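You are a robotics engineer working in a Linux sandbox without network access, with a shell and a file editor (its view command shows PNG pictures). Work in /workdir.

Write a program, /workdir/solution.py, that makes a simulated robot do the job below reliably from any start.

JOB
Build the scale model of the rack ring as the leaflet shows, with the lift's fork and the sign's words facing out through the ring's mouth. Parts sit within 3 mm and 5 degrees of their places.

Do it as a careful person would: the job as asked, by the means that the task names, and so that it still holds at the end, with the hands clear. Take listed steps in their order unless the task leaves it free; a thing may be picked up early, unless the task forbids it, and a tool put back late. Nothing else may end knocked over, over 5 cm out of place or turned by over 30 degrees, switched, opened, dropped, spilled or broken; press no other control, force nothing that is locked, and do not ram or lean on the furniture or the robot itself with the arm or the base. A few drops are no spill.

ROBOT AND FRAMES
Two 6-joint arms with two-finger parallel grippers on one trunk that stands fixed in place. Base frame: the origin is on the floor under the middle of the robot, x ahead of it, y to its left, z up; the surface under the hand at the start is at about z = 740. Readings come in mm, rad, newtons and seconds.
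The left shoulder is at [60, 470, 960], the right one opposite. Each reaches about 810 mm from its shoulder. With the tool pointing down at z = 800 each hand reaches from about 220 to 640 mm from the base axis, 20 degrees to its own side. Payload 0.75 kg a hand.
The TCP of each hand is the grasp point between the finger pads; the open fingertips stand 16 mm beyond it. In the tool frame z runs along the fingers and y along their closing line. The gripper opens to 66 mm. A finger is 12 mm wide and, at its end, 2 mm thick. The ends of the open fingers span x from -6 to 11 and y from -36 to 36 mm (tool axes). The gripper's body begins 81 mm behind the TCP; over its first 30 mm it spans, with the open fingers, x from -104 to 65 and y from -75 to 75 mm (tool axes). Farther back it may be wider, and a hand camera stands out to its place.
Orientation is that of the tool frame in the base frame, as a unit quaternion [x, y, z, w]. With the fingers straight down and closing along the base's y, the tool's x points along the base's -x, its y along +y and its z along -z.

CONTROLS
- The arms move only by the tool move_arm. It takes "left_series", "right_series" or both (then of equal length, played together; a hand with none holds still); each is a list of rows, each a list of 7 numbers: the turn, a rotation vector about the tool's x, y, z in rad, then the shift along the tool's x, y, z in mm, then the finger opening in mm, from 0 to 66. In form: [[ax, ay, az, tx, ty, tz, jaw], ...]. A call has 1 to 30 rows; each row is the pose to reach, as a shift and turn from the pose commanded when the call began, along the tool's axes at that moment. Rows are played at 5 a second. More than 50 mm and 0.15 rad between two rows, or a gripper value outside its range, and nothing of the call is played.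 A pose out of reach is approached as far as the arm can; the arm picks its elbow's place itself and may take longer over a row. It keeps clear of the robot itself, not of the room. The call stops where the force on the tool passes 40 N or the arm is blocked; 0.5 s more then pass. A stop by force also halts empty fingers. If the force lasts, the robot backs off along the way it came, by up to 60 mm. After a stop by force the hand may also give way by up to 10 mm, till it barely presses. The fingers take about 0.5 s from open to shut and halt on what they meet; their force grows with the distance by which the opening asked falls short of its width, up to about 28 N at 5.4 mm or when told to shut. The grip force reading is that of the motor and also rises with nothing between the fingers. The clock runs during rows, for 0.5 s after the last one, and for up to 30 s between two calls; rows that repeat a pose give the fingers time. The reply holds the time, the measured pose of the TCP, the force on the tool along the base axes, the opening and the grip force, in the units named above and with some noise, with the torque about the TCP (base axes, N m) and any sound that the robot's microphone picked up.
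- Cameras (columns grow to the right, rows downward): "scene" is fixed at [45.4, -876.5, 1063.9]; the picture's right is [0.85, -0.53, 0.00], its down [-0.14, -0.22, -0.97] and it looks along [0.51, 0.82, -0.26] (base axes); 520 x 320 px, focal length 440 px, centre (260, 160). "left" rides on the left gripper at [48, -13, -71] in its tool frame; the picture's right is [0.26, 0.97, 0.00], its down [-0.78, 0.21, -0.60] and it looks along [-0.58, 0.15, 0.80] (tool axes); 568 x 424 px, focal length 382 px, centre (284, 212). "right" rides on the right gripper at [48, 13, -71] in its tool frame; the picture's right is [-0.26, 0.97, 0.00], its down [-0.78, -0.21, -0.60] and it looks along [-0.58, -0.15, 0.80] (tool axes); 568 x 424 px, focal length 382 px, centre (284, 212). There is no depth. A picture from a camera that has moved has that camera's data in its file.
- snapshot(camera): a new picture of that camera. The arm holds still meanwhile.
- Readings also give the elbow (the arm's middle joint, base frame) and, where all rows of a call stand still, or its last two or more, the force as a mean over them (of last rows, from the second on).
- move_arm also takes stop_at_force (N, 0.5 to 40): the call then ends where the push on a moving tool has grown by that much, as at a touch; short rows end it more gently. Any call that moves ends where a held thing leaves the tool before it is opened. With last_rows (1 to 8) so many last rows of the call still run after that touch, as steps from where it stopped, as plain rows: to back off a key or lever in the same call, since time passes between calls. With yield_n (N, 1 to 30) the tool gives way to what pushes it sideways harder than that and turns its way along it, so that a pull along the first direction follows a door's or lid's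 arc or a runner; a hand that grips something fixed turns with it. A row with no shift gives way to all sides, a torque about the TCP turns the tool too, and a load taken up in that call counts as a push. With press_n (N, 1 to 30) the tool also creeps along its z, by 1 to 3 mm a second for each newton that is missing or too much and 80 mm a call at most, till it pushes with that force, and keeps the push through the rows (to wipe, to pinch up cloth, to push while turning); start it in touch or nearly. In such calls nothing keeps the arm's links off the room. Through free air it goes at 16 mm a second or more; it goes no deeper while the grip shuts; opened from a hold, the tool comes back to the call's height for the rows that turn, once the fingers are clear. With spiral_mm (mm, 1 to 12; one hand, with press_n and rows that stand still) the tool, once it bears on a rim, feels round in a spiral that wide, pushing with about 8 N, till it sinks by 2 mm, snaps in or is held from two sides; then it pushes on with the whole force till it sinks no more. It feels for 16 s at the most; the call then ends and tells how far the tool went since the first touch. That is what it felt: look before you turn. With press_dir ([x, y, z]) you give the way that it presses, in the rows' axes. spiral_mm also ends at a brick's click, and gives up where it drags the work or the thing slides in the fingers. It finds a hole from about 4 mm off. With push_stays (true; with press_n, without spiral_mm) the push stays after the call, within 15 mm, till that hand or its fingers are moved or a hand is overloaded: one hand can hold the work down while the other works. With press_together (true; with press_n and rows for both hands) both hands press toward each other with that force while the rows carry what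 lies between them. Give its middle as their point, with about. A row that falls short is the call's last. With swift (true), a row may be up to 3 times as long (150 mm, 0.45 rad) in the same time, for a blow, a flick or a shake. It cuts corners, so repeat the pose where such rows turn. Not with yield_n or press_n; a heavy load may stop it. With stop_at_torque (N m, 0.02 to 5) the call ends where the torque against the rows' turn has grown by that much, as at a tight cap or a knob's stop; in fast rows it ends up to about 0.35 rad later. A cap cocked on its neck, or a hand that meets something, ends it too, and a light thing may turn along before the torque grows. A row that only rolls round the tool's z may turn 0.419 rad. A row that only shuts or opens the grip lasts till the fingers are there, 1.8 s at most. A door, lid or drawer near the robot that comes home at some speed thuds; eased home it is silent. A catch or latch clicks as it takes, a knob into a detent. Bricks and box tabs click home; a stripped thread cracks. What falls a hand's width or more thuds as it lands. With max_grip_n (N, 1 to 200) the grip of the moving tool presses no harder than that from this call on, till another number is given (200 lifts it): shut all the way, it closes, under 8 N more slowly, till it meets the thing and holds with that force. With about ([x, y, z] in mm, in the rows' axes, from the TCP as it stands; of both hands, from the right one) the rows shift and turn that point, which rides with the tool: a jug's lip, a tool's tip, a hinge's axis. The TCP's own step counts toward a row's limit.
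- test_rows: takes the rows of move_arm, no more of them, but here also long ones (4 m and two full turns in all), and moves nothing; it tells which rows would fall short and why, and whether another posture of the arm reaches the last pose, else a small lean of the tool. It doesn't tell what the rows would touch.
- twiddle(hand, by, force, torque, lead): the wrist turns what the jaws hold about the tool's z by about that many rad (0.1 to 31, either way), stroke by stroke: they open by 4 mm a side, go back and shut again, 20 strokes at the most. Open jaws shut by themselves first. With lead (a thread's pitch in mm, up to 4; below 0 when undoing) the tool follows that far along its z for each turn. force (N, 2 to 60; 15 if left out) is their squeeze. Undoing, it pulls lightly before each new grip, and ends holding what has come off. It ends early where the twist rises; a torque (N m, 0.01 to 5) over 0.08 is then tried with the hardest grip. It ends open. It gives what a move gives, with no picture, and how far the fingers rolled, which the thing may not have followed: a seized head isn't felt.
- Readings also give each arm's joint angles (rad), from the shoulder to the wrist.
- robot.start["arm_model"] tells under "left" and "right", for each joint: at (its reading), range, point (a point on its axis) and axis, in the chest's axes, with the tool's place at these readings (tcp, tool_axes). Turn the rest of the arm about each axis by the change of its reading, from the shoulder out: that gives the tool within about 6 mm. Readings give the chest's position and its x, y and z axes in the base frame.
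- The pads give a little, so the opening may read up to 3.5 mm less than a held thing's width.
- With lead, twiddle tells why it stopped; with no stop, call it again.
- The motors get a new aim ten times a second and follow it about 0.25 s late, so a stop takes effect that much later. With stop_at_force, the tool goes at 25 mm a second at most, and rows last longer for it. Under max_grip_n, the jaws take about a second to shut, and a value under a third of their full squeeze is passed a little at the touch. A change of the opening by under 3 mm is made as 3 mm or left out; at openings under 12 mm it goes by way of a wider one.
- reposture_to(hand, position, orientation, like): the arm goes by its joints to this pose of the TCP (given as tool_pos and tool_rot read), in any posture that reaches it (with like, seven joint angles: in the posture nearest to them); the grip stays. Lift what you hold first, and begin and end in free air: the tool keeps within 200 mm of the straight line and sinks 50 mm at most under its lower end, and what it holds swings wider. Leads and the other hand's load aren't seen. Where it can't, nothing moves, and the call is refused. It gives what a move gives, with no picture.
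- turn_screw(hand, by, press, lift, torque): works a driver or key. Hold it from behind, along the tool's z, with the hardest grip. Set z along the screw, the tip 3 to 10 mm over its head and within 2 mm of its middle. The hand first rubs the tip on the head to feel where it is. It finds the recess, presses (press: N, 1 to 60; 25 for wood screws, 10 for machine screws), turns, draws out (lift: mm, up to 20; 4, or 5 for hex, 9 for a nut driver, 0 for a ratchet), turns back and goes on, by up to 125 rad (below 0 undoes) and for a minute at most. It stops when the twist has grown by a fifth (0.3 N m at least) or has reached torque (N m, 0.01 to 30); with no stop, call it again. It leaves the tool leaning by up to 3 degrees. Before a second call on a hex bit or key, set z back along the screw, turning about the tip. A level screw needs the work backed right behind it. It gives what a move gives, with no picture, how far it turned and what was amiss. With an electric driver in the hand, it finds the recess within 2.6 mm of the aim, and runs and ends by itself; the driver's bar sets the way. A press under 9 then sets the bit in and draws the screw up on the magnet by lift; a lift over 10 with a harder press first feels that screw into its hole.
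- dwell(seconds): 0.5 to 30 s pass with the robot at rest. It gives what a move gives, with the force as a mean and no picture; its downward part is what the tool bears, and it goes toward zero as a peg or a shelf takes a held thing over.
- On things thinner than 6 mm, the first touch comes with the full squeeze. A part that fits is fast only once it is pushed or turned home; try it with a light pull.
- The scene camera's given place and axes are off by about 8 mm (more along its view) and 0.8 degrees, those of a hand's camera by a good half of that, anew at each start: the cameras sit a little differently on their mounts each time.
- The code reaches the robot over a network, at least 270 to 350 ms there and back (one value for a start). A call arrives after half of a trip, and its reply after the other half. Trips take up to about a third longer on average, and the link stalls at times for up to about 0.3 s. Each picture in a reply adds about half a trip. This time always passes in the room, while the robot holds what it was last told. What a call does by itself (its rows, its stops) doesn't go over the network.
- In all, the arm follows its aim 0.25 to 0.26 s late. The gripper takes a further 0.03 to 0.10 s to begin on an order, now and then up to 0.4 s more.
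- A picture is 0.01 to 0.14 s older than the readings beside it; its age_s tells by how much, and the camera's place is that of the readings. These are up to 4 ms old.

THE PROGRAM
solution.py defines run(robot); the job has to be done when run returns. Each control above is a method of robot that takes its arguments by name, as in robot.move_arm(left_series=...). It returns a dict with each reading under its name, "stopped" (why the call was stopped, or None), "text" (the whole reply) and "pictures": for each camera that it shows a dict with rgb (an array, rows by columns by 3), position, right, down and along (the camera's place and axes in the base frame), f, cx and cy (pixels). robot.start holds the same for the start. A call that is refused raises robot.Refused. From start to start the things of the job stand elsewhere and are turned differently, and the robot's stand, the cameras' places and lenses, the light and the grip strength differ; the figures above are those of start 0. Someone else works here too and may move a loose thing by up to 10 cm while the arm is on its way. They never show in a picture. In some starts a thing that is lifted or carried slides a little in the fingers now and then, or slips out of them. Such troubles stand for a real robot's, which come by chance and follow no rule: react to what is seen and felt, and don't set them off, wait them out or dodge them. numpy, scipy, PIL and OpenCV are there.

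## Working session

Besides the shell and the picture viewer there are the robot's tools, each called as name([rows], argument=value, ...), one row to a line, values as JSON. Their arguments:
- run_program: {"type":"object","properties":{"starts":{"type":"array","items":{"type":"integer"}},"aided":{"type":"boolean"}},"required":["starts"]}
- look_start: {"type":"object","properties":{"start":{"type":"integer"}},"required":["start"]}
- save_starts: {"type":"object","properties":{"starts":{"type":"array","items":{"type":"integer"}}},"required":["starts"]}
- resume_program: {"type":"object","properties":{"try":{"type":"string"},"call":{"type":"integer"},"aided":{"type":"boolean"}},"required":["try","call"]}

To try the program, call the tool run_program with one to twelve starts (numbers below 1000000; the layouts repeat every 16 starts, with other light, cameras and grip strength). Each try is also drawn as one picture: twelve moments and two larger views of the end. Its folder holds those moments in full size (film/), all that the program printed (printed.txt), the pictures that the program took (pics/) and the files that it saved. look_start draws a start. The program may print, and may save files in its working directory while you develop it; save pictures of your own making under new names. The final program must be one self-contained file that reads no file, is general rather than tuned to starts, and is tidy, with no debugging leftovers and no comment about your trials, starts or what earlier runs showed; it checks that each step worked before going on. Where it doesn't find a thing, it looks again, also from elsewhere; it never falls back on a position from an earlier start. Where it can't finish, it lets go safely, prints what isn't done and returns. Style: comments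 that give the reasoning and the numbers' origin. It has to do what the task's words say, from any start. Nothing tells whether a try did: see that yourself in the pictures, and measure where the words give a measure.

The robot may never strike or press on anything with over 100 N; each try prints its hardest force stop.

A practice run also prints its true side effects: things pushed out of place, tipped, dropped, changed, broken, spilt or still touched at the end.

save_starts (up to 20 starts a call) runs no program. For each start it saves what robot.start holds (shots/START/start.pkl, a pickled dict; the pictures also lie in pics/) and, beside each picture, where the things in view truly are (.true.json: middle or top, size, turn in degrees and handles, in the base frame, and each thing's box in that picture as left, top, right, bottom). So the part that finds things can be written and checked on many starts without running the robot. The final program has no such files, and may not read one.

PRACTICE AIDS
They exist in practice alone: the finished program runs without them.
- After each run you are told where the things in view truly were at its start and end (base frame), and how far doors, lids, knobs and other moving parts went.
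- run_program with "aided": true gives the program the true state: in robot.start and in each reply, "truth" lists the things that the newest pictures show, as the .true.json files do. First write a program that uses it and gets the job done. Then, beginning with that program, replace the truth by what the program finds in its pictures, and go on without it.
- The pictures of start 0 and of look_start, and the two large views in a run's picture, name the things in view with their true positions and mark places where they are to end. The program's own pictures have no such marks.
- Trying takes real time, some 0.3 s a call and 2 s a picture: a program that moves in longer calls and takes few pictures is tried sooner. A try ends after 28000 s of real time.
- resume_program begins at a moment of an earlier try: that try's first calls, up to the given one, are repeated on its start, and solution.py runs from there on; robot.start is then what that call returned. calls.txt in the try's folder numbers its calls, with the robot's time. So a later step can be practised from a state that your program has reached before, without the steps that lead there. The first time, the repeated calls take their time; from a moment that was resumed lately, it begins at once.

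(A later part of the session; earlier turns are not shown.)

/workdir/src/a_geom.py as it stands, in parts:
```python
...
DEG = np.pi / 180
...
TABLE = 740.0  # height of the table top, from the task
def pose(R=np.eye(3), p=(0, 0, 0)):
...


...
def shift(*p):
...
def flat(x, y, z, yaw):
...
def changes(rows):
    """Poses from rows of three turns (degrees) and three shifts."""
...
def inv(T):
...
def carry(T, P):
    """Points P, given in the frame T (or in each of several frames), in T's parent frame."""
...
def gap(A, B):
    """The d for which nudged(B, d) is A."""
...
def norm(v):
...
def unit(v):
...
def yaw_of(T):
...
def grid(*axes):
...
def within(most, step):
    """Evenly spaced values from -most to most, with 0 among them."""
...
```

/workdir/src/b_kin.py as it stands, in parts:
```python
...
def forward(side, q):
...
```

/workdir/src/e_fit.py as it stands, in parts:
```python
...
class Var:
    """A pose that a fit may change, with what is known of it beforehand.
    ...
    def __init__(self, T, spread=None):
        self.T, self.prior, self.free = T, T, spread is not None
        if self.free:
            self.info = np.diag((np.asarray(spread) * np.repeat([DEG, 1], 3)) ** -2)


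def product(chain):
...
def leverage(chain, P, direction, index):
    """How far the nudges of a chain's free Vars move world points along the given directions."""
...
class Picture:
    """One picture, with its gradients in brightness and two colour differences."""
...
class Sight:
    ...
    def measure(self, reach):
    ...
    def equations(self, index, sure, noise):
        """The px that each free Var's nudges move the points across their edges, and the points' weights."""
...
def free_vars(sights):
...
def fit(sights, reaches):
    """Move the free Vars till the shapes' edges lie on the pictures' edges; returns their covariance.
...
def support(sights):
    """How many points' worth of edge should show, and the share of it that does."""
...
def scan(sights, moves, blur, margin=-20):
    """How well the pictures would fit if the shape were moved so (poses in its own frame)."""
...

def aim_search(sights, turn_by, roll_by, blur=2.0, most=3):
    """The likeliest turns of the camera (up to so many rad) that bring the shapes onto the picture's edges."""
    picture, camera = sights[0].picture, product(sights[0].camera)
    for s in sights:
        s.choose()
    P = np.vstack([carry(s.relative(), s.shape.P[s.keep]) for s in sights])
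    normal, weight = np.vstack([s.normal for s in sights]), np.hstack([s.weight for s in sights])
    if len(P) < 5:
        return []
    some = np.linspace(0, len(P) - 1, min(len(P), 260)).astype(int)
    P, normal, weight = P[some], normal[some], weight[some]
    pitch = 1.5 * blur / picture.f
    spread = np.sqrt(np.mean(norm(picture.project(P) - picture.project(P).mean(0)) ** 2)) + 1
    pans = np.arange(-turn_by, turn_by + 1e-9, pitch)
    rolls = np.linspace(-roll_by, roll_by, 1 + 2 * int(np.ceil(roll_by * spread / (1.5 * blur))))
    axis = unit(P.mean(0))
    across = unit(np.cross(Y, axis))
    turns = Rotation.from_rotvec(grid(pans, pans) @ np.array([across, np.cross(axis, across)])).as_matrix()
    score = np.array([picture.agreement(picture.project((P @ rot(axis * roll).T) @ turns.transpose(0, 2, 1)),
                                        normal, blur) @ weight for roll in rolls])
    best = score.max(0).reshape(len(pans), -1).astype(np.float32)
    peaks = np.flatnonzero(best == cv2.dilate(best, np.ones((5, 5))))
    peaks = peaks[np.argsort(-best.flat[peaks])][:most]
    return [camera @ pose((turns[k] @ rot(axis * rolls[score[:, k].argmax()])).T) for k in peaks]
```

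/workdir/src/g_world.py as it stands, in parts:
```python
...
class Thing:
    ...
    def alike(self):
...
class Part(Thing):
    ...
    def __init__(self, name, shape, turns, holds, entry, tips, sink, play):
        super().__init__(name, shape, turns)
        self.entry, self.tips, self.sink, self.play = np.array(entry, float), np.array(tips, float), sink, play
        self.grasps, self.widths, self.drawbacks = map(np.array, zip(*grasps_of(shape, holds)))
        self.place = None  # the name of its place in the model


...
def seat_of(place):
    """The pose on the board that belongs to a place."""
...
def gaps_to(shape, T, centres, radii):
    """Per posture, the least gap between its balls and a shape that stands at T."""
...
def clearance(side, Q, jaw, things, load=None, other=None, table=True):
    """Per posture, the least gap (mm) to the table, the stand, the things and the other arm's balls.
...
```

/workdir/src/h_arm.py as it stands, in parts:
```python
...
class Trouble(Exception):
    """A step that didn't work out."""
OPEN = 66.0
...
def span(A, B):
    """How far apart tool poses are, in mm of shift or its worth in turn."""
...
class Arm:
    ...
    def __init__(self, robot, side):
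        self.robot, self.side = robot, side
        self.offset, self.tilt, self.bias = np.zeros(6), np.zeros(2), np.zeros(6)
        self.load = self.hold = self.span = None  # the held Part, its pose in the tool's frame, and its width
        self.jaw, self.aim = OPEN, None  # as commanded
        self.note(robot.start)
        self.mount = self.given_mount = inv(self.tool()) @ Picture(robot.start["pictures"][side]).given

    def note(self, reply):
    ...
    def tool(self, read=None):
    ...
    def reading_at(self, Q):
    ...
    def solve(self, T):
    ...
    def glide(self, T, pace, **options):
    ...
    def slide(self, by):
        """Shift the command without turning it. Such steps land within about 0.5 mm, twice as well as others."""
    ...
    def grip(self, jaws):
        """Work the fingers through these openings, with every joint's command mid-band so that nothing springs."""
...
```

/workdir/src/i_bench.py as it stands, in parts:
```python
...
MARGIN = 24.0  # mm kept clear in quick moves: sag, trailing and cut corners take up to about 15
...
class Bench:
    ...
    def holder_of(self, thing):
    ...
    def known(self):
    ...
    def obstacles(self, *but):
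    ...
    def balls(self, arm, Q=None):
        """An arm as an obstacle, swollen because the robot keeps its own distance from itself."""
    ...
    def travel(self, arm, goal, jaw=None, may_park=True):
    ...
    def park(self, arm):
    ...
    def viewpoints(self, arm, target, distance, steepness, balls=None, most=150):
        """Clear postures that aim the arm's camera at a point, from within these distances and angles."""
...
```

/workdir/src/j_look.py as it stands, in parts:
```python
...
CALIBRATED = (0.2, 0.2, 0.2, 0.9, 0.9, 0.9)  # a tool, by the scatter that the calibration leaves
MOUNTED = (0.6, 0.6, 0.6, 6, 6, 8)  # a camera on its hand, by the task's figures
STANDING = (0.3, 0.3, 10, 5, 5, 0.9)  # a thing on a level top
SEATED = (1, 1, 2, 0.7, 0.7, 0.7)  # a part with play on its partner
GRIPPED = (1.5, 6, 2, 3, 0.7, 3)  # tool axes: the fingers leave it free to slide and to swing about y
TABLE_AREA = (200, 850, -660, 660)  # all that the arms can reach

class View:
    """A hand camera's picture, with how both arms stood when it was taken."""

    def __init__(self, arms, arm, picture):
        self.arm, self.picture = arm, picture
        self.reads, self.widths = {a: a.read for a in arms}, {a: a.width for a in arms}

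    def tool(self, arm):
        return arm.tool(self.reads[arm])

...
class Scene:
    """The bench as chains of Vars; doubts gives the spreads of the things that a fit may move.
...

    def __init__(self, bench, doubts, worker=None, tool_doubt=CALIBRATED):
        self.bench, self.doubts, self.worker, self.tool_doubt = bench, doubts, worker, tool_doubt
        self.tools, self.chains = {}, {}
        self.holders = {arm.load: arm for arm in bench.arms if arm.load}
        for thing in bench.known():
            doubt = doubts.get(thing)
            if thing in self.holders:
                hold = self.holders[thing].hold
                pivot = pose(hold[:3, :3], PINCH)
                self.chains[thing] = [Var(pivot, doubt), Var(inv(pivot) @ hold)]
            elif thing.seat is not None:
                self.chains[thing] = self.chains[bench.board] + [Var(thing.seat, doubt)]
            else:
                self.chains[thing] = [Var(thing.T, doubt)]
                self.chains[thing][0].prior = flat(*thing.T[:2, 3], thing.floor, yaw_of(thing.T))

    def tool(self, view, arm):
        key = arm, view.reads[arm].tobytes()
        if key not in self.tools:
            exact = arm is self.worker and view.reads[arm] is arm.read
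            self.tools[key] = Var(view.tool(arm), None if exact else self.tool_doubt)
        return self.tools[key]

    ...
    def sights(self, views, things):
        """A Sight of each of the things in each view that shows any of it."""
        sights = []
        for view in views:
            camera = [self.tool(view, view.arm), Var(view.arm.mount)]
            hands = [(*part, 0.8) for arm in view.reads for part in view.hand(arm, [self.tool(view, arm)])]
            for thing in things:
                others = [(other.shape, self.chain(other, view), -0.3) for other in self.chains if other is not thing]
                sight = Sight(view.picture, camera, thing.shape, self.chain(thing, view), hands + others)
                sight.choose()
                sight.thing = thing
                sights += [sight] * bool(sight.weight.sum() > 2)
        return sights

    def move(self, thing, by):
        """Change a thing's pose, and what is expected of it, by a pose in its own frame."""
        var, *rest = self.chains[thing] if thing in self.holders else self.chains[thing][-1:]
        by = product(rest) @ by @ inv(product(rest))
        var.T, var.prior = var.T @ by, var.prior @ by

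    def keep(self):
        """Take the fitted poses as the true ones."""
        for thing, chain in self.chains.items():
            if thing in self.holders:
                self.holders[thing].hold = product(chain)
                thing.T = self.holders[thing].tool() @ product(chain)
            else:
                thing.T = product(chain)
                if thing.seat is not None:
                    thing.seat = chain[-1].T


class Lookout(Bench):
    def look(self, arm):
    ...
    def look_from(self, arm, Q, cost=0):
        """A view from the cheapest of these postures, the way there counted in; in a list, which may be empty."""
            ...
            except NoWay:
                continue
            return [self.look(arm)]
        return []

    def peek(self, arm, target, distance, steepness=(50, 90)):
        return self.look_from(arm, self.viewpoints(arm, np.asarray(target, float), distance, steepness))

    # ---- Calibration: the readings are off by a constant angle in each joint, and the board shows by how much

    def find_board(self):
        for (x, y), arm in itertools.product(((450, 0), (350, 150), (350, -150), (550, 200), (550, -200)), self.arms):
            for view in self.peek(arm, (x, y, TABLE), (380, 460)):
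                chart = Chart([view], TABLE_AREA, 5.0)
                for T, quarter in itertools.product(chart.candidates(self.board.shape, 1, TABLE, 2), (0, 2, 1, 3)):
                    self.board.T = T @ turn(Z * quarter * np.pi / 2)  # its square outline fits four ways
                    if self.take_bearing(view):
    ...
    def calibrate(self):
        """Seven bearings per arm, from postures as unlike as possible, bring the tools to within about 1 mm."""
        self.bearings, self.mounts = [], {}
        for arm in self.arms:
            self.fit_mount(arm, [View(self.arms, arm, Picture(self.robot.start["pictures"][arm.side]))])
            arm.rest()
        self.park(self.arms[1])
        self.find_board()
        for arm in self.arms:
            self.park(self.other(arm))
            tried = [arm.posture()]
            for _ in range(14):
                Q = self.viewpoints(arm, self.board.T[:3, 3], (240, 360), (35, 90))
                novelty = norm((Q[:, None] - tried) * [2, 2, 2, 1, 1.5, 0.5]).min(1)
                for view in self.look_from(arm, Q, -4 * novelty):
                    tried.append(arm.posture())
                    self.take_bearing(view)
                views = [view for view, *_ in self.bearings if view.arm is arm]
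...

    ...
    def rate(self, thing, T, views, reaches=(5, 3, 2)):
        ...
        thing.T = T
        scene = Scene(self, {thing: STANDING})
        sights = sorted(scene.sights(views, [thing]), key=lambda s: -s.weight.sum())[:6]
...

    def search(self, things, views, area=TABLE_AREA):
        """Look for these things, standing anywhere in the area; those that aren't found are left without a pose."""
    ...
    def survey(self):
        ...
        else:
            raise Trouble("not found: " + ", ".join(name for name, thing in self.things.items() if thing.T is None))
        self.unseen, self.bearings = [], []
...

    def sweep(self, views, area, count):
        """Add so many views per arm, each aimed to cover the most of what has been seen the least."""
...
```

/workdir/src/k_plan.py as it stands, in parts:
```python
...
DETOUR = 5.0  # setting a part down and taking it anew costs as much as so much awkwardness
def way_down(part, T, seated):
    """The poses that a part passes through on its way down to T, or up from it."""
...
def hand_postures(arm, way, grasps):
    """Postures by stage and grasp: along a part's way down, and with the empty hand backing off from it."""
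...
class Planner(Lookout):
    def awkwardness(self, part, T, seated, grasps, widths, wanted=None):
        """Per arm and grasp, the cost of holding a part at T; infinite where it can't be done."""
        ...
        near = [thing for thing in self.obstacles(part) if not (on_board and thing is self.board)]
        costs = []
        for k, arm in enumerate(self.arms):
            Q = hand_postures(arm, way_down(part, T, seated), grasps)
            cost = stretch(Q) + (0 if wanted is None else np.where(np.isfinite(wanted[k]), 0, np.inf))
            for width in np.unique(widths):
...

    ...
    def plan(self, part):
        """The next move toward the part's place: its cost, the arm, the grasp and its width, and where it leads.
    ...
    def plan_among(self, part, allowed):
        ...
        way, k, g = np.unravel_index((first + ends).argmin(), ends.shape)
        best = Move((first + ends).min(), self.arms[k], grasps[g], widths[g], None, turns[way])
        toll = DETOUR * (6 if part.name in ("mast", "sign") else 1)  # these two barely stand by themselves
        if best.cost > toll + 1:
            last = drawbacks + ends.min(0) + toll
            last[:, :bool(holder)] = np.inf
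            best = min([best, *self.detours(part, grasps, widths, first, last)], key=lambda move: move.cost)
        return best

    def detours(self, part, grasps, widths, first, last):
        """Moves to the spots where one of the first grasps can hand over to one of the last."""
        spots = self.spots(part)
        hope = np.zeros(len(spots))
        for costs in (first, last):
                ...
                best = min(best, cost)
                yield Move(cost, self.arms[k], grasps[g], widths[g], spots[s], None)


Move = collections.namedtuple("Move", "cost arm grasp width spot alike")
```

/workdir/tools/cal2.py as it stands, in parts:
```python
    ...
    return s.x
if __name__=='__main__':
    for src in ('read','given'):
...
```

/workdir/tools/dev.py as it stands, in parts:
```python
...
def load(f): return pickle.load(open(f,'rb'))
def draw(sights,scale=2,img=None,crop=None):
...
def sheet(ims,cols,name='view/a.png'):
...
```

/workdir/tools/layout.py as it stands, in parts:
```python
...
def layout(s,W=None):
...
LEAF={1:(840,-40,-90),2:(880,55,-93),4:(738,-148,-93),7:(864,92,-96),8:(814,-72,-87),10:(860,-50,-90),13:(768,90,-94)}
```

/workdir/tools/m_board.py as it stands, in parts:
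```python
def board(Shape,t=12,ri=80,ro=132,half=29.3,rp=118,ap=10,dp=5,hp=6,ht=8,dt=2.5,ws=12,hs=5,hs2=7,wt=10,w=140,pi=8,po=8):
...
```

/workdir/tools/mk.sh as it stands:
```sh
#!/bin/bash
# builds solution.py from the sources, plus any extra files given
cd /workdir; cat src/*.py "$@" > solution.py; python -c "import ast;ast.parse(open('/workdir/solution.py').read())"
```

View /workdir/view/a.png

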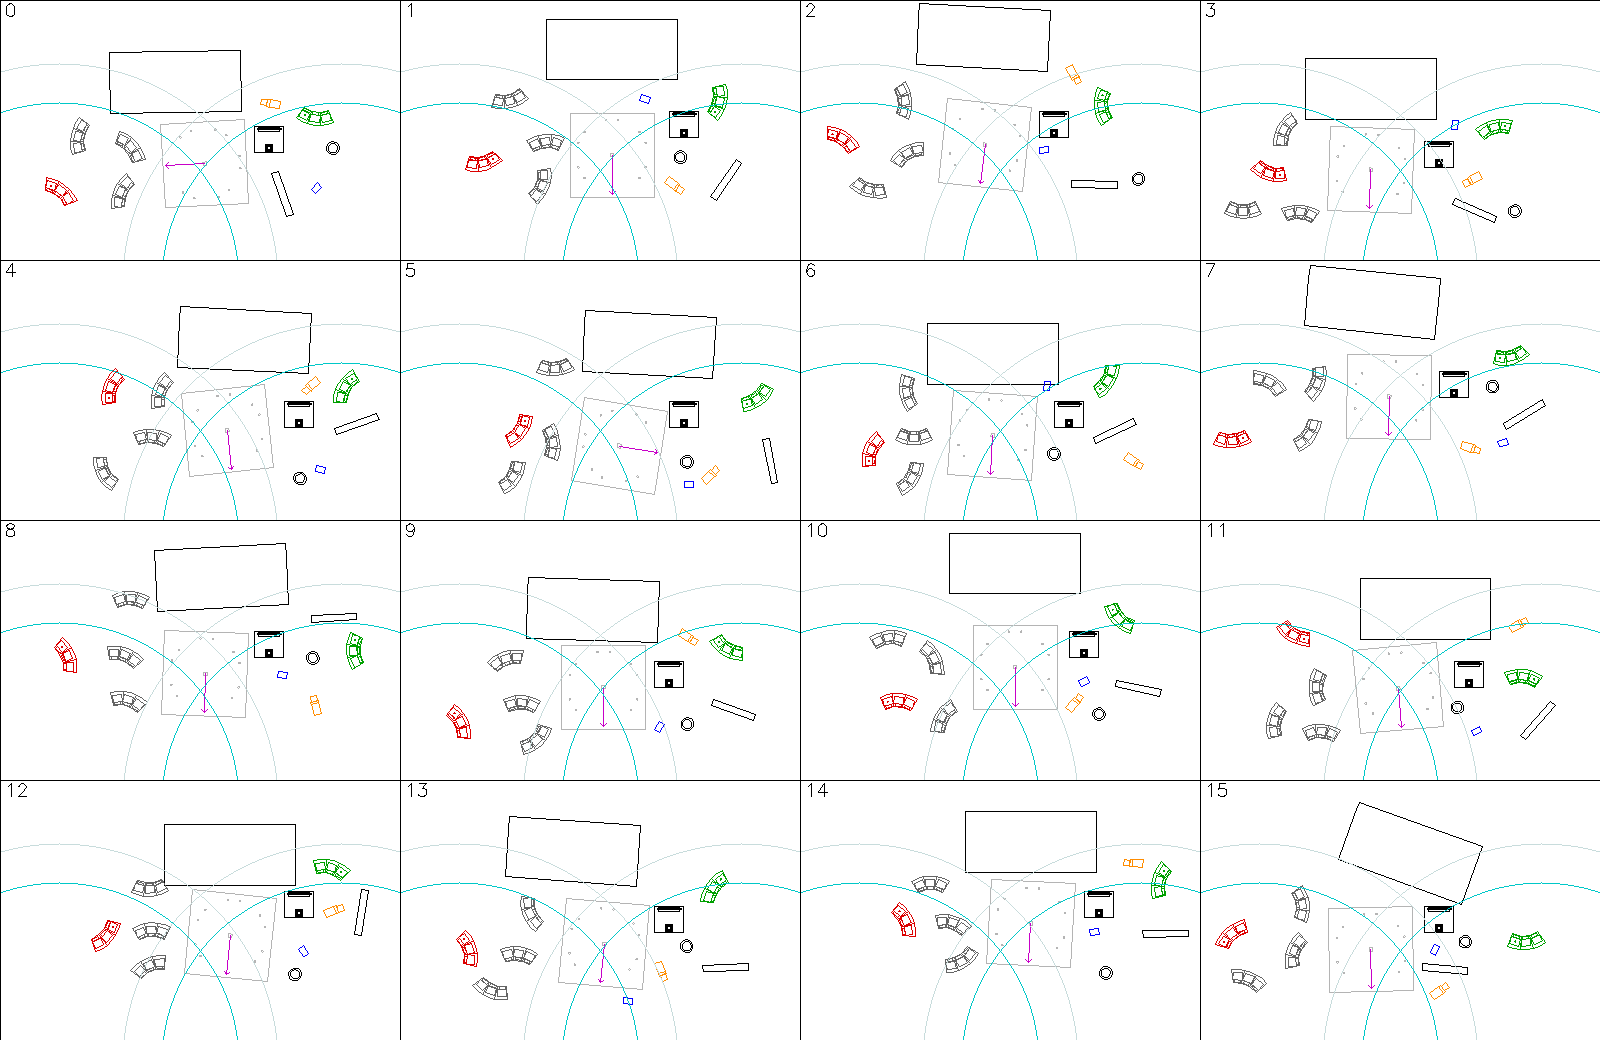

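```bash
cd /workdir && python - <<'EOF'
p='src/k_plan.py'; s=open(p).read()
s=s.replace("""        costs = []
        for k, arm in enumerate(self.arms):
            Q = hand_postures(arm, way_down(part, T, seated), grasps)
""","""        way, costs = way_down(part, T, seated), []
        if wanted is None and seated and any(thing.seat is None and gaps_to(thing.shape, thing.T, carry(way, part.dots), 0).min() < 3
                                             for thing in near):
            return np.full((2, len(grasps)), np.inf)
        for k, arm in enumerate(self.arms):
            Q = hand_postures(arm, way, grasps)
""".replace("wanted is None and seated and any(thing.seat is None and gaps_to(thing.shape, thing.T, carry(way, part.dots), 0).min() < 3\n                                             for thing in near)","seated and any(gaps_to(thing.shape, thing.T, carry(way, part.dots), 0).min() < 3 for thing in near if thing.seat is None)"))
s=s.replace("*self.detours(part, grasps, widths, first, last)]","*self.detours(part, self.spots(part), grasps, widths, first, last)]")
s=s.replace("""    def detours(self, part, grasps, widths, first, last):
        \"\"\"Moves to the spots where one of the first grasps can hand over to one of the last.\"\"\"
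        spots = self.spots(part)
""","""    def detours(self, part, spots, grasps, widths, first, last):
        \"\"\"Moves to the spots where one of the first grasps can hand over to one of the last.\"\"\"
""")
s=s.replace("""yield Move(cost, self.arms[k], grasps[g], widths[g], spots[s], None)
""","""yield Move(cost, part, self.arms[k], grasps[g], widths[g], spots[s], None)

    def clearing(self, part):
        \"\"\"Where a loose part is in this one's way, the move that stands it elsewhere on the table.\"\"\"
        loose = [thing for thing in self.obstacles(part) if isinstance(thing, Part) and thing.seat is None and thing.steady]
        for other in loose:
            T, other.T = other.T, None
            move = self.plan(part)
            other.T = T
            if np.isfinite(move.cost):
                poses = np.array([part.T, self.board.T @ seat_of(part.place) if move.spot is None else move.spot])
                taken = np.vstack([carry(poses, part.dots).reshape(-1, 3), carry(poses[0] @ move.grasp, np.outer(range(-400, 0, 20), Z))])
                spots = self.spots(other)
                spots = spots[(spots[:, 2, 3] == TABLE) & (cKDTree(taken[:, :2]).query(spots[:, :2, 3])[0] > 170)]
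                first = other.drawbacks + self.awkwardness(other, T, False, other.grasps, other.widths)
                yield from self.detours(other, spots, other.grasps, other.widths, first, np.tile(other.drawbacks, (2, 1)))
""")
s=s.replace("best = Move((first + ends).min(), self.arms[k]","best = Move((first + ends).min(), part, self.arms[k]")
s=s.replace('"cost arm grasp width spot alike"','"cost part arm grasp width spot alike"')
s=s.replace("""        toll = DETOUR * (6 if part.name in ("mast", "sign") else 1)  # these two barely stand by themselves
""","""        toll = DETOUR * (1 if part.steady else 6)
""")
open(p,'w').write(s)
p='src/g_world.py'; s=open(p).read()
s=s.replace("""        self.place = None  # the name of its place in the model
""","""        self.steady = name not in ("mast", "sign")  # these two barely stand by themselves
        self.place = None  # the name of its place in the model
""")
open(p,'w').write(s)
EOF
sed -n 25,50p src/k_plan.py
cat > /tmp/t16.py <<'EOF'
exec(open('/workdir/tools/dev.py').read()); exec(open('/workdir/tools/layout.py').read())
import time
class R: pass
s=2
r=R(); r.start=load(f'/workdir/shots/{s}/start.pkl'); b=Planner(r); layout(s,b.things); b.unseen=[]
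if s in LEAF: b.things['leaflet'].T=flat(*LEAF[s][:2],TABLE,LEAF[s][2]*DEG)
b.table_top=ConvexHull(np.vstack([carry(t.T,t.dots)[:,:2] for t in b.known()])).equations
for place in ('pedestal','mast'):
    t=b.things[place]; t.place=place; t.seat=seat_of(place); t.T=b.board.T@t.seat
t=b.things['fork']; t.place='fork'; t0=time.time()
m=min(b.clearing(t),key=lambda m:m.cost); print(time.time()-t0,m.cost,m.part.name,m.spot[:3,3])
m.part.T=m.spot; m=b.plan(t); print(m.cost,m.spot,m.grasp)
EOF
python /tmp/t16.py
```

```text
    return np.where(free > -0.02, ((0.25 - free).clip(0) / 0.2) ** 2 + 300 * (0.02 - free).clip(0), np.inf)


class Planner(Lookout):
    def awkwardness(self, part, T, seated, grasps, widths, wanted=None):
        """Per arm and grasp, the cost of holding a part at T; infinite where it can't be done."""
        on_board = seated or T[2, 3] > TABLE + DECK - 3
        near = [thing for thing in self.obstacles(part) if not (on_board and thing is self.board)]
        way, costs = way_down(part, T, seated), []
        if seated and any(gaps_to(thing.shape, thing.T, carry(way, part.dots), 0).min() < 3 for thing in near if thing.seat is None):
            return np.full((2, len(grasps)), np.inf)
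        for k, arm in enumerate(self.arms):
            Q = hand_postures(arm, way, grasps)
            cost = stretch(Q) + (0 if wanted is None else np.where(np.isfinite(wanted[k]), 0, np.inf))
            for width in np.unique(widths):
                some = np.flatnonzero(np.isfinite(cost) & (widths == width))
                if len(some):
                    postures = Q[:, some].reshape(-1, 6)
                    room, low = (clearance(arm.side, postures, width + SPARE, things, table=table).reshape(len(Q), -1).min(0)
                                 for things, table in ((near, False), ([self.board], True)))
                    cost[some] += np.where((room > 2.5) & (low > 0.8), ((12 - room).clip(0) / 6) ** 2, np.inf)
            costs.append(cost)
        return np.array(costs)

    def spots(self, part):
        """Free places to stand a part on: the table, or the board between its pegs."""
8.41913914680481 0.140625 green-footed rack section [ 460. -200.  740.]
8.392053644654904 [[ -1.  -0.   0. 420.]
 [  0.  -1.   0.  60.]
 [  0.   0.   1. 752.]
 [  0.   0.   0.   1.]] [[ 0.    1.    0.    0.  ]
 [ 0.71  0.   -0.71 27.4 ]
 [-0.71  0.   -0.71 22.66]
 [ 0.    0.    0.    1.  ]]
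```

```bash
cd /workdir && python - <<'EOF'
p='src/e_fit.py'; s=open(p).read()
s=s.replace("""        self.T, self.prior, self.free = T, T, spread is not None
""","""        self.T, self.prior, self.spread, self.free = T, T, spread, spread is not None
""")
s=s.replace("""def aim_search(sights""",'''def jog(var, sights):
    """Try a shape's Var all over its wide doubts (2.5 mm or degrees and more), so that a fit begins at the right edges."""
    chain, pitch = sights[0].chain, np.repeat([1.2 / sights[0].shape.radius / DEG, 1.2], 3)
    rows = grid(*(within(1.6 * doubt, step) if doubt >= 2.5 else [0] for doubt, step in zip(var.spread, pitch)))
    tried, rest = changes(rows), product(chain[chain.index(var) + 1:])
    tried = pose(tried[:, :3, :3] @ var.T[:3, :3], var.T[:3, 3] + rows[:, 3:])
    score = scan(sights, inv(var.T @ rest) @ tried @ rest, 2.5) / (sum(s.weight.sum() for s in sights) + 10)
    var.T = tried[np.argmax(score - 0.015 * norm(rows / var.spread) ** 2)]


def aim_search(sights''')
open(p,'w').write(s)

p='src/j_look.py'; s=open(p).read()
s=s.replace("""STANDING = (0.3, 0.3, 10, 5, 5, 0.9)  # a thing on a level top
SEATED = (1, 1, 2, 0.7, 0.7, 0.7)  # a part with play on its partner
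""","""REMOTE = (0.35, 0.35, 0.35, 1.6, 1.6, 1.6)  # one tool against the other
SURVEYED = (0.3, 0.3, 0.7, 2.5, 2.5, 0.9)  # the board, against a calibrated tool
SEATED = (0.8, 0.8, 1.2, 0.7, 0.7, 0.7)  # a part with play on its partner
RELEASED = (2, 2, 2, 1.5, 1.5, 2)  # a part that has just been let go
""")
s=s.replace('''class View:
''','''def standing(thing):
    """The spreads for a thing on a level top; the smaller it is, the less sure is its yaw."""
    return 0.3, 0.3, 900 / thing.shape.radius, 5, 5, 0.9


class View:
''')
s=s.replace("Scene(self, {thing: STANDING})","Scene(self, {thing: standing(thing)})")
s=s.replace("""    def __init__(self, bench, doubts, worker=None, tool_doubt=CALIBRATED):
        self.bench, self.doubts, self.worker, self.tool_doubt = bench, doubts, worker, tool_doubt
        self.tools, self.chains = {}, {}
""","""    def __init__(self, bench, doubts, worker=None):
        self.worker, self.tools, self.chains = worker, {}, {}
""")
s=s.replace("""                self.chains[thing] = self.chains[bench.board] + [Var(thing.seat, doubt)]
""","""                self.chains[thing] = self.chains[bench.board] + [Var(thing.seat, doubt)]
                self.chains[thing][1].prior = seat_of(thing.place) if doubt is SEATED else thing.seat
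""")
s=s.replace("""            exact = arm is self.worker and view.reads[arm] is arm.read
            self.tools[key] = Var(view.tool(arm), None if exact else self.tool_doubt)
""","""            exact = arm is self.worker and view.reads[arm] is arm.read
            self.tools[key] = Var(view.tool(arm), None if exact else CALIBRATED if self.worker in (arm, None) else REMOTE)
""")
s=s.replace("sight.thing = thing\n","sight.view, sight.thing = view, thing\n")
old=s[s.index("    def move(self, thing, by):"):s.index("    def keep(self):")]
s=s.replace(old,'''    def own_var(self, thing):
        return self.chains[thing][0 if thing in self.holders else -1]

''')
s=s.replace("""    # ---- Calibration: the""",'''    def measure(self, views, doubts, worker):
        """Refine the poses of these things. Returns those that the pictures speak against; then nothing is changed."""
        scene = Scene(self, doubts, worker)
        sights = scene.sights(views, doubts)
        for thing in doubts:
            own = [s for s in sights if s.thing is thing and s.view.arm is worker]
            if own:
                jog(scene.own_var(thing), own)
        for view in {s.view for s in sights if s.view.arm is not worker}:
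            for camera in aim_search([s for s in sights if s.view is view], 0.02, 0.006, most=1):
                scene.tool(view, view.arm).T = camera @ inv(view.arm.mount)
        if sights:
            fit(sights, (5, 3, 2))
        amiss = []
        for thing in doubts:
            due, share = support([s for s in sights if s.thing is thing])
            if share < 0.5 and (due > 12 or len(doubts) == 1):
                amiss.append(thing)
        if not amiss:
            scene.keep()
        return amiss

    # ---- Calibration: the''')
open(p,'w').write(s)
EOF
cat > src/l_build.py <<'EOF'
# ======================================================================================
# Taking parts and putting them in their places
# ======================================================================================

TOUCH = 4.5  # mm of commanded descent without progress that show contact; about 5 N on the soft arm


class Builder(Planner):
    def __init__(self, robot):
        super().__init__(robot)
        self.filled = {"board": self.board}  # place: the part that has been seen to sit there

    def make_room(self, arm, poses):
        """Park the other arm if it is near these tool poses."""
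        other = self.other(arm)
        if clearance(arm.side, arm.solve(poses), OPEN, [], other=self.balls(other), table=False).min() < MARGIN:
            self.park(other)

    def approach(self, arm, T, pace):
        """Glide to a tool pose, the last of the way in slides, which make up for what friction left."""
        arm.glide(shift(3 * Z) @ T, pace)
        for _ in range(4):
            miss = T[:3, 3] - arm.tool()[:3, 3]
            if norm(miss) < 0.9:
                break
            arm.slide([*miss[:2], min(miss[2], 0)])

    # ---- Taking

    def pick(self, move):
        part, arm, width = move.part, move.arm, move.width
        expected, seated = part.T, part.seat is not None
        back = move.grasp @ shift(-BACK_OFF * Z)
        self.make_room(arm, np.r_[way_down(part, part.T, seated) @ move.grasp, [part.T @ back]])
        self.travel(arm, arm.solve(part.T @ back), width + SPARE)
        if self.measure([self.look(arm)], {part: RELEASED if seated else standing(part)}, arm):
            part.T = part.seat = None
            raise Trouble(f"the {part.name} isn't where it was")
        part.T = min((part.T @ alike for alike in part.alike()), key=lambda T: span(T, expected))
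        grasp = part.T @ move.grasp if part.name != "pedestal" else shift(part.T[:3, 3] - expected[:3, 3]) @ expected @ move.grasp
        if span(grasp, expected @ move.grasp) > 25:
            raise Trouble(f"the {part.name} has moved")
        arm.glide(grasp @ shift(-22 * Z), 14)
        self.approach(arm, grasp, 8)
        arm.grip([width + 6, width, width - 6, 0, 0])
        if not width - 12 < arm.width < width + 4:
            self.let_go(arm, width)
            raise Trouble(f"the fingers didn't close on the {part.name}")
        # The fingers have centred it.
        arm.hold = shift(-Y * (inv(arm.tool()) @ grasp)[1, 3]) @ inv(arm.tool()) @ part.T
        arm.load, arm.span, part.seat = part, width, None
        for T in way_down(part, arm.tool() @ arm.hold, seated)[-2::-1]:
            arm.glide(T @ inv(arm.hold), 9)
        self.check_hold(arm)

    def check_hold(self, arm):
        part = arm.load
        if self.measure([self.look(arm)], {part: GRIPPED}, arm):
            arm.load = part.T = None
            raise Trouble(f"the {part.name} has left the hand")

    def let_go(self, arm, width):
        arm.load = None
        arm.grip([max(width - 3, 3), width + 3, width + SPARE, width + SPARE])
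        arm.glide(arm.tool() @ shift(-BACK_OFF * Z), 12)

    # ---- Putting

    def target(self, part, frames, height):
        """The pose, so far above its seat, in which a part's two tips are in line with what they go into.

        frames: per tip, the seat as that tip's partner truly stands."""
        depth = min(height, part.sink)
        tips = np.array([carry(T, tip + depth * Z) for T, tip in zip(frames, part.tips)]) + (height - depth) * Z
        up = self.board.T[:3, 2]
        across = unit(np.cross(up, tips[1] - tips[0]))
        R = np.c_[np.cross(across, up), across, up]
        return pose(R, tips.mean(0) - R @ part.tips.mean(0))

    def frames(self, place):
        return [self.filled[name].T @ inv(seat_of(name)) @ seat_of(place) for name in (STEPS[place] * 2)[:2]]

    def post_observer(self, arm, poses, doubts):
        """Bring the other hand's camera to where it will best show the held part against its partner."""
        part, observer = arm.load, self.other(arm)
        way = arm.solve(np.r_[poses @ inv(arm.hold), [poses[-1] @ inv(arm.hold) @ shift(-BACK_OFF * Z)]])
        Q = self.viewpoints(observer, carry(poses[-2], part.tips.mean(0)), (140, 300), (10, 60), self.balls(arm, way), most=30)
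        errors = []
        for q in Q:
            views = [View(self.arms, a, a.lens) for a in (arm, observer)]
            for view in views:
                view.reads = {arm: arm.reading_at(way[-3]), observer: observer.reading_at(q)}
            errors.append(self.foreseen_error(part, views, doubts))
        return self.look_from(observer, Q, 12 * np.array(errors))

    def foreseen_error(self, part, views, doubts):
        """How far (mm) such views would leave the part's tips in doubt against its partners."""
        scene = Scene(self, doubts)
        sights = scene.sights(views, doubts)
        index = free_vars(sights)
        H = block_diag(*(var.info for var in index))
        for s in sights:
            J, w = s.equations(index, 1.0, 0.6)
            H += J.T @ (w[:, None] * J)
        chain = scene.chain(part, views[0])
        tips, axes = np.repeat(carry(product(chain), part.tips), 3, 0), np.tile(np.diag([1, 1, 0.5]), (2, 1))
        L = leverage(chain, tips, axes, index) - leverage(scene.chains[self.filled[STEPS[part.place][0]]], tips, axes, index)
        return np.sqrt(np.trace(L @ np.linalg.solve(H, L.T)) / 2)

    def inspect(self, arm, doubts, watched):
        amiss = self.measure([self.look(a) for a in [arm] + [self.other(arm)] * watched], doubts, arm)
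        if amiss:
            raise Trouble("not as expected: " + ", ".join(thing.name for thing in amiss))

    def lower(self, arm, target, sink, play):
        """Feel the held part down its line, target(height), till it bears. Returns the height at which it does.

        The nearer the rim, the truer it has to be in line before it goes on."""
        part, owed, wound = arm.load, 0.0, np.zeros(2)

        def standing_at():
            tips = carry(part.T, part.tips.mean(0))
            above = tips[2] - carry(target(0), part.tips.mean(0))[2]
            return above, (carry(target(above), part.tips.mean(0)) - tips)[:2]

        height, miss = standing_at()
        for _ in range(70):
            if height > sink - 1.5:
                in_line = norm(miss) < 0.5 * play + 0.25 * max(height - sink - 1.5, 0)
                step, aside = np.clip(height - sink - 1.5, 1.5, 6) * in_line, 0.8 * miss
            else:  # its partner guides it now, so a small miss is one of the estimate
                step, aside = np.clip(height, 1.5, 5), unit(miss) * max(norm(miss) - 0.5, 0) * (norm(wound) < 4)
            arm.slide([*aside, -step])
            before, (height, miss) = (height, miss), standing_at()
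            wound = (wound + aside - before[1] + miss) * (height < sink - 1.5)
            owed = 0 if before[0] - height > max(0.5 * step, 0.7) else owed + step - before[0] + height
            if owed > (TOUCH if height < sink + 2.5 else 3 * TOUCH) or height < -3:
                break
        return height

    def set_down(self, arm, spot):
        part = arm.load
        poses = way_down(part, spot, False)
        self.make_room(arm, poses @ inv(arm.hold))
        self.travel(arm, arm.solve(poses[0] @ inv(arm.hold)))
        self.check_hold(arm)
        arm.glide(shift(8 * Z) @ spot @ inv(arm.hold), 10)
        self.lower(arm, lambda height: shift(height * Z) @ spot, 0, 8)
        part.floor, part.T = spot[2, 3], flat(*part.T[:2, 3], spot[2, 3], yaw_of(part.T))
        self.let_go(arm, arm.span)
        if self.measure([self.look(arm)], {part: standing(part)}, arm):
            part.T = None

    def insert(self, arm, alike):
        part, place = arm.load, arm.load.place
        arm.hold = arm.hold @ alike
        doubts = {self.board: SURVEYED, **{self.filled[name]: SEATED for name in STEPS[place] if name != "board"}, part: GRIPPED}
        poses = way_down(part, self.board.T @ seat_of(place), True)
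        self.make_room(arm, poses @ inv(arm.hold))
        self.travel(arm, arm.solve(poses[0] @ inv(arm.hold)))
        self.check_hold(arm)
        watched = bool(self.post_observer(arm, poses, doubts))
        self.inspect(arm, doubts, watched)

        def target(height):
            return self.target(part, self.frames(place), height)

        for offset in part.entry[1:]:
            arm.glide(target(offset[2] + 2) @ shift(*offset[:2], 0) @ inv(arm.hold), 8)
        for attempt in range(4):
            for k in range(4):
                self.inspect(arm, doubts, watched)
                goal = target(part.entry[-1, 2] + 1 - 0.5 * k)
                off = gap(goal, part.T)
                if norm(off[:2]) < 1 * DEG and abs(off[2]) < min(1 * DEG, 0.4 * part.play / part.tips[1, 0]):
                    break
                arm.glide(goal @ inv(arm.hold), 4)
            self.lower(arm, target, part.sink, part.play)
            self.inspect(arm, doubts, watched)
            if (carry(part.T, part.tips) - carry(target(0), part.tips))[:, 2].max() < 2:
                break
            arm.glide(target(part.entry[-1, 2] + 8) @ inv(arm.hold), 6)
            arm.glide(target(part.entry[-1, 2] + 2) @ inv(arm.hold), 4)
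        else:
            raise Trouble(f"the {part.name} wouldn't go in")
        part.seat = inv(self.board.T) @ part.T
        self.let_go(arm, arm.span)
        self.inspect(arm, {**doubts, part: RELEASED}, watched)

    def sits(self, part):
        """Whether a part is in its place, with a margin for the error of measuring against the task's 3 mm and 5 degrees."""
        if part.seat is None:
            return False
        off = gap(part.seat @ shift(part.shape.centre), seat_of(part.place) @ shift(part.shape.centre))
        return norm(off[3:]) < 2.2 and norm(off[:3]) < 3.5 * DEG

    # ---- The job

    def choose(self, place):
        """The next move for a place; the plain sections are alike, so it takes the one that is easiest to bring."""
        parts = [part for part in self.things.values() if isinstance(part, Part)]
        if not any(part.place == place for part in parts):
            name = "plain" if place in ("right", "back", "left") else place
            moves = []
            for part in [part for part in parts if part.place is None and part.name.startswith(name)]:
                part.place = place
                moves.append(self.plan(part))
                part.place = None
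            min(moves, key=lambda move: move.cost).part.place = place
        part = next(part for part in parts if part.place == place)
        move = self.plan(part)
        if move.cost == np.inf and not self.holder_of(part):
            move = min([move, *self.clearing(part)], key=lambda move: move.cost)
        if move.cost == np.inf:
            raise Trouble(f"no grasp brings the {part.name} to its place")
        return move

    def fill(self, place):
        for _ in range(8):
            try:
                self.find_lost()
                move = self.choose(place)
                if not self.holder_of(move.part):
                    self.pick(move)
                    move = self.plan(move.part) if move.part.place == place else move
                if move.spot is not None:
                    self.set_down(move.arm, move.spot)
                    continue
                self.insert(move.arm, move.alike)
                if self.sits(move.part):
                    self.filled[place] = move.part
                    return
            except Trouble as trouble:
                print(f"{place}: {trouble}")
        raise Trouble(f"the place '{place}' couldn't be filled")

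    def find_lost(self):
        lost, views = [thing for thing in self.things.values() if thing.T is None], []
        for _ in range(3):
            if lost:
                self.sweep(views, TABLE_AREA, 4)
                self.search(lost, views)
                lost = [thing for thing in lost if thing.T is None]
        if lost:
            raise Trouble("not found: " + ", ".join(thing.name for thing in lost))


def run(robot):
    builder = Builder(robot)
    try:
        builder.survey()
        for place in STEPS:
            builder.fill(place)
    except Trouble as trouble:
        print(f"Gave up: {trouble}. Not done: {', '.join(place for place in STEPS if place not in builder.filled)}.")
    for arm in builder.arms:
        builder.park(arm)
EOF
python - <<'EOF'
p='/workdir/src/h_arm.py'; s=open(p).read()
s=s.replace("""        self.mount = self.given_mount = inv(self.tool()) @ Picture(robot.start["pictures"][side]).given
""","""        self.lens = Picture(robot.start["pictures"][side])  # stands in for pictures yet to be taken
        self.mount = self.given_mount = inv(self.tool()) @ self.lens.given
""")
open(p,'w').write(s)
p='/workdir/src/j_look.py'; s=open(p).read()
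s=s.replace("""View(self.arms, arm, Picture(self.robot.start["pictures"][arm.side]))""","View(self.arms, arm, arm.lens)")
open(p,'w').write(s)
EOF
ls runs/015_start1 runs/015_start1/pics | head -30; head -20 runs/015_start1/calls.txt; cat tools/x_survey.py
```

```text
runs/015_start1:
calls.txt
film
film.png
pics
printed.txt
solution.py
survey.pkl

runs/015_start1/pics:
000_left.json
000_left.png
000_right.json
000_right.png
000_scene.json
000_scene.png
006_left.json
006_left.png
010_left.json
010_left.png
015_left.json
015_left.png
017_left.json
017_left.png
020_left.json
020_left.png
023_left.json
023_left.png
025_left.json
025_left.png
1 2.8 s reposture_to
2 5.4 s reposture_to
3 8.0 s move_arm
4 10.3 s move_arm
5 10.6 s snapshot
6 18.1 s move_arm
7 18.4 s snapshot
8 26.4 s move_arm
9 31.6 s move_arm
10 31.9 s snapshot
11 36.6 s move_arm
12 36.9 s snapshot
13 40.6 s move_arm
14 40.9 s snapshot
15 45.2 s move_arm
16 45.5 s snapshot
17 49.2 s move_arm
18 49.5 s snapshot
19 60.6 s move_arm
20 61.6 s move_arm


import pickle, time
def run(robot):
    np.set_printoptions(precision=2,suppress=True,linewidth=200)
    b=Lookout(robot); t0=time.time(); shots=[]
    _snap=robot.snapshot
    def look(arm):
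        r=robot.snapshot(camera=arm.side); shot=r['pictures'][arm.side]
        v=View(b.arms,arm,Picture(shot))
        shots.append(dict(side=arm.side,shot=shot,reads={a.side:a.read for a in b.arms},widths={a.side:a.width for a in b.arms}))
        if 0: print('look',arm.side,arm.read,'t',round(time.time()-t0),gap(inv(forward(arm.side,arm.read))@v.picture.given,arm.given_mount)[3:])
        return v
    b.look=look
    try:
        b.calibrate()
        for a in b.arms: print(a.side,a.offset/DEG,a.tilt/DEG,gap(a.mount,b.mounts[a][0])*np.r_[[1/DEG]*3,1,1,1])
        print(len(shots),np.abs([gap(b.board.T@C,v.camera()) for v,C,cov in b.bearings]).max(0)*np.r_[[1/DEG]*3,1,1,1])
        print('board',b.board.T[:3,3],yaw_of(b.board.T)/DEG)
        b.sweep()
        for a in b.arms: b.park(a)
    finally:
        pickle.dump(dict(start=dict(robot.start),shots=shots,cal={a.side:(a.offset,a.mount,a.tilt) for a in b.arms},board=b.board.T),open('survey.pkl','wb'))
        print('time',time.time()-t0)
```

```bash
cd /workdir && df -h . | tail -1 && python - <<'EOF'
p='src/l_build.py'; s=open(p).read()
s=s.replace("""        part.T = min((part.T @ alike for alike in part.alike()), key=lambda T: span(T, expected))
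        grasp = part.T @ move.grasp if part.name != "pedestal" else shift(part.T[:3, 3] - expected[:3, 3]) @ expected @ move.grasp
""","""        grasp = part.T @ move.grasp
""")
open(p,'w').write(s)
EOF
cat > tools/x_log.py <<'EOF'


# ---- development harness (not part of the final program)
import pickle, time, traceback
np.set_printoptions(precision=2, suppress=True, linewidth=220)
_LOG = []; _CTX = dict(clock=0, calls=0, snaps=0, n=0, truth=[], force=0, text='')
_U = np.r_[[1 / DEG] * 3, 1, 1, 1]
def log(*a):
    with open('log.txt', 'a') as f: print(f"[{_CTX['calls']} {_CTX['clock']:.0f}s]", *a, file=f)
def state_of(b):
    return dict(things={n: (t.T, t.seat, getattr(t, 'place', None), t.floor) for n, t in b.things.items()},
                arms={a.side: {k: (v.name if k == 'load' and v else v) for k, v in vars(a).items() if k not in ('robot', 'lens')} for a in b.arms},
                filled={k: v.name for k, v in b.filled.items()}, table_top=getattr(b, 'table_top', None), unseen=len(b.unseen))
def restore(b, st):
    for n, (T, seat, place, floor) in st['things'].items():
        t = b.things[n]; t.T, t.seat, t.floor = T, seat, floor
        if isinstance(t, Part): t.place = place
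    for a in b.arms:
        vars(a).update(st['arms'][a.side]); a.load = a.load and b.things[a.load]
    b.filled = {k: b.things[v] for k, v in st['filled'].items()}; b.table_top = st['table_top']
    if not st['unseen']: b.unseen = []
class Tap:
    def __init__(self, robot): self.r, self.start, self.Refused = robot, robot.start, robot.Refused
    def __getattr__(self, name):
        def call(**k):
            r = getattr(self.r, name)(**k)
            _CTX['calls'] += 1; _CTX['clock'] = r.get('clock', _CTX['clock']); _CTX['reply'] = r
            if name == 'snapshot': _CTX['snaps'] += 1; _CTX['truth'] = r.get('truth', [])
            if r.get('stopped'): log('STOPPED', name, r['text'][:600])
            else:
                extra = [l for l in r['text'].split('\n') if any(w in l.lower() for w in ('sound', 'thud', 'click', 'heard', 'crack'))]
                if extra: log('HEARD', extra)
            return r
        return call
def wrap(cls, name, before=None, after=None):
    f = getattr(cls, name)
    def g(self, *a, **k):
        c = before(self, *a, **k) if before else None
        r = f(self, *a, **k)
        if after: after(self, r, c, *a, **k)
        return r
    setattr(cls, name, g)
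def _look(self, view, c, arm): view.index = _CTX['snaps']
wrap(Lookout, 'look', after=_look)
def pack(views): return [(v.arm.side, v.index, {a.side: r for a, r in v.reads.items()}, {a.side: w for a, w in v.widths.items()}) for v in views]
def _m0(self, views, doubts, worker, *a, **k):
    _CTX['n'] += 1
    pickle.dump(dict(state=state_of(self), views=pack(views), doubts={t.name: d for t, d in doubts.items()}, worker=worker.side, truth=_CTX['truth']), open(f"m_{_CTX['n']:03d}.pkl", 'wb'))
    return {t: t.T for t in doubts}
def _m1(self, amiss, old, views, doubts, worker, *a, **k):
    sc = Scene(self, doubts, worker); ss = sc.sights(views, doubts); out = []
    for t in doubts:
        sup = ' '.join('%d/%.2f' % support([s for s in ss if s.thing is t and s.view is v]) for v in views)
        out.append(f"{t.name[:8]} {sup} {gap(t.T, old[t]) * _U if t.T is not None and old[t] is not None else None}")
    log(f"m{_CTX['n']}", 'AMISS ' + str([t.name for t in amiss]) if amiss else '', ' | '.join(out))
wrap(Lookout, 'measure', _m0, _m1)
def _s0(self, by): return self.tool()
def _s1(self, r, T, by):
    d = gap(self.tool(), T) * _U
    log('   slide', np.array(by), '->', d[3:], 'F', _CTX['reply'][self.side + '_contact_force'], 'z %.1f' % (self.load.T[2, 3] if self.load else self.tool()[2, 3]))
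wrap(Arm, 'slide', _s0, _s1)
wrap(Arm, 'glide', after=lambda self, r, c, T, pace, **k: log('  glide miss', gap(self.tool(), T) * _U))
wrap(Arm, 'grip', _s0 and (lambda self, j: self.tool()), lambda self, r, T, j: log('  grip', np.array(j), 'width', self.width, 'force', _CTX['reply'][self.side + '_finger_force'], 'moved', gap(self.tool(), T) * _U))
wrap(Bench, 'travel', after=lambda self, r, c, arm, goal, *a, **k: log('  travel', arm.side, 'to', arm.tool()[:3, 3], 'miss', gap(arm.tool(), forward(arm.side, goal)) * _U, 'width', arm.width))
wrap(Builder, 'pick', lambda self, m: log('PICK', m.part.name, m.arm.side, 'cost %.1f' % m.cost, 'lean %.0f' % np.degrees(np.arccos(-m.grasp[2, 2])), 'at', m.part.T[:3, 3], 'spot', None if m.spot is None else m.spot[:3, 3]))
wrap(Builder, 'lower', after=lambda self, h, c, *a, **k: log('  lowered to', h))
wrap(Builder, 'insert', lambda self, arm, *a: log('INSERT', arm.load.name, arm.load.place))
wrap(Builder, 'set_down', lambda self, arm, spot: log('SET DOWN', arm.load.name, spot[:3, 3]))
wrap(Builder, 'sits', after=lambda self, r, c, p: log('SITS', p.name, r, None if p.seat is None else gap(p.seat, seat_of(p.place)) * _U))
def _f0(self, place):
    log('======== FILL', place); pickle.dump(state_of(self), open(f"cp_{_CTX['calls']}_{place}.pkl", 'wb'))
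wrap(Builder, 'fill', _f0)
def _sv(self, r, c):
    for t in self.things.values(): log('  found', t.name, t.T[:3, 3], '%.0f' % (yaw_of(t.T) / DEG))
wrap(Lookout, 'survey', after=_sv)
_print = print
def print(*a, **k):
    if 'file' not in k: log('PRINT', *a)
    _print(*a, **k)
_run = run
RESUME = None
def run(robot):
    t0 = time.time()
    pickle.dump({k: v for k, v in robot.start.items()}, open('start.pkl', 'wb'))
    try:
        if RESUME:
            st = pickle.load(open(RESUME, 'rb')); start = robot.start
            tap = Tap(robot); tap.start = pickle.load(open(RESUME.rsplit('/', 1)[0] + '/start.pkl', 'rb'))
            pickle.dump(tap.start, open('start.pkl', 'wb'))
            Lookout.survey = lambda self: restore(self, st)
            fill = Builder.fill
            Builder.fill = lambda self, place: None if place in st['filled'] else fill(self, place)
            _run(tap)
        else:
            _run(Tap(robot))
    except Exception:
        print(traceback.format_exc())
    log('END real %.0f s' % (time.time() - t0), _CTX['snaps'], 'pictures')
EOF
cat > tools/rep.py <<'EOF'
# offline replay of a logged measure call
exec(open('/workdir/tools/dev.py').read())
import json
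_h=open('/workdir/tools/x_log.py').read(); exec(_h[_h.index('def state_of'):_h.index('class Tap')])
_U=np.r_[[1/DEG]*3,1,1,1]
class _R: pass
_B={}
def bench(run):
    if run not in _B:
        r=_R(); r.start=load(f'/workdir/runs/{run}/start.pkl'); _B[run]=Builder(r)
    return _B[run]
def picture(run,index):
    fs=sorted((f for f in glob.glob(f'/workdir/runs/{run}/pics/*.png') if not os.path.basename(f).startswith('000_')),key=lambda f:int(os.path.basename(f).split('_')[0]))
    f=fs[index-1]; j=json.load(open(f[:-3]+'json')); j['rgb']=cv2.imread(f)[...,::-1]
    return Picture(j)
def unpack(run,b,packed):
    arms={a.side:a for a in b.arms}; views=[]
    for side,index,reads,widths in packed:
        v=View(b.arms,arms[side],picture(run,index))
        v.reads={a:(a.read if np.array_equal(a.read,reads[s]) else reads[s]) for s,a in arms.items()}; v.widths={a:widths[s] for s,a in arms.items()}; views.append(v)
    return views
def replay(run,n):
    m=load(f'/workdir/runs/{run}/m_{n:03d}.pkl'); b=bench(run); restore(b,m['state'])
    doubts={b.things[k]:(SEATED if v==SEATED else v) for k,v in m['doubts'].items()}
    return b,unpack(run,b,m['views']),doubts,next(a for a in b.arms if a.side==m['worker'])
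def show(run,ns,scale=1.5,cols=2,name='view/a.png'):
    ims=[]
    for n in ns:
        b,views,doubts,w=replay(run,n); got={}
        keep=Scene.keep; sup=support
        init=Scene.__init__
        def spy(self,*a,**k): init(self,*a,**k); got['scene']=self
        Scene.__init__=spy
        amiss=b.measure(views,doubts,w); Scene.__init__=init
        ss=got['scene'].sights(views,doubts)
        for v in views:
            own=[s for s in ss if s.view is v]
            im=draw(own,scale) if own else cv2.resize(v.picture.rgb,None,fx=scale,fy=scale)
            cv2.putText(im,f'm{n} {v.arm.side} '+str([t.name for t in amiss]),(5,18),0,0.6,(255,255,0),2); ims.append(im)
    sheet(ims,cols,name)
if __name__=='__main__' and len(sys.argv)>2 and sys.argv[0].endswith('rep.py'): show(sys.argv[1],list(map(int,sys.argv[2:])))
EOF
cat runs/015_start1/pics/006_left.json; tools/mk.sh tools/x_log.py
```

```text
/dev/vda        252G  2.3G   79G   3% /
{"position": [284.4, 53.2, 1154.8], "right": [-0.3468, 0.9063, -0.2412], "down": [0.868, 0.4076, 0.2837], "along": [0.3555, -0.111, -0.9281], "f": 381.9, "cx": 284.0, "cy": 212.0, "age_s": 0.029}
```

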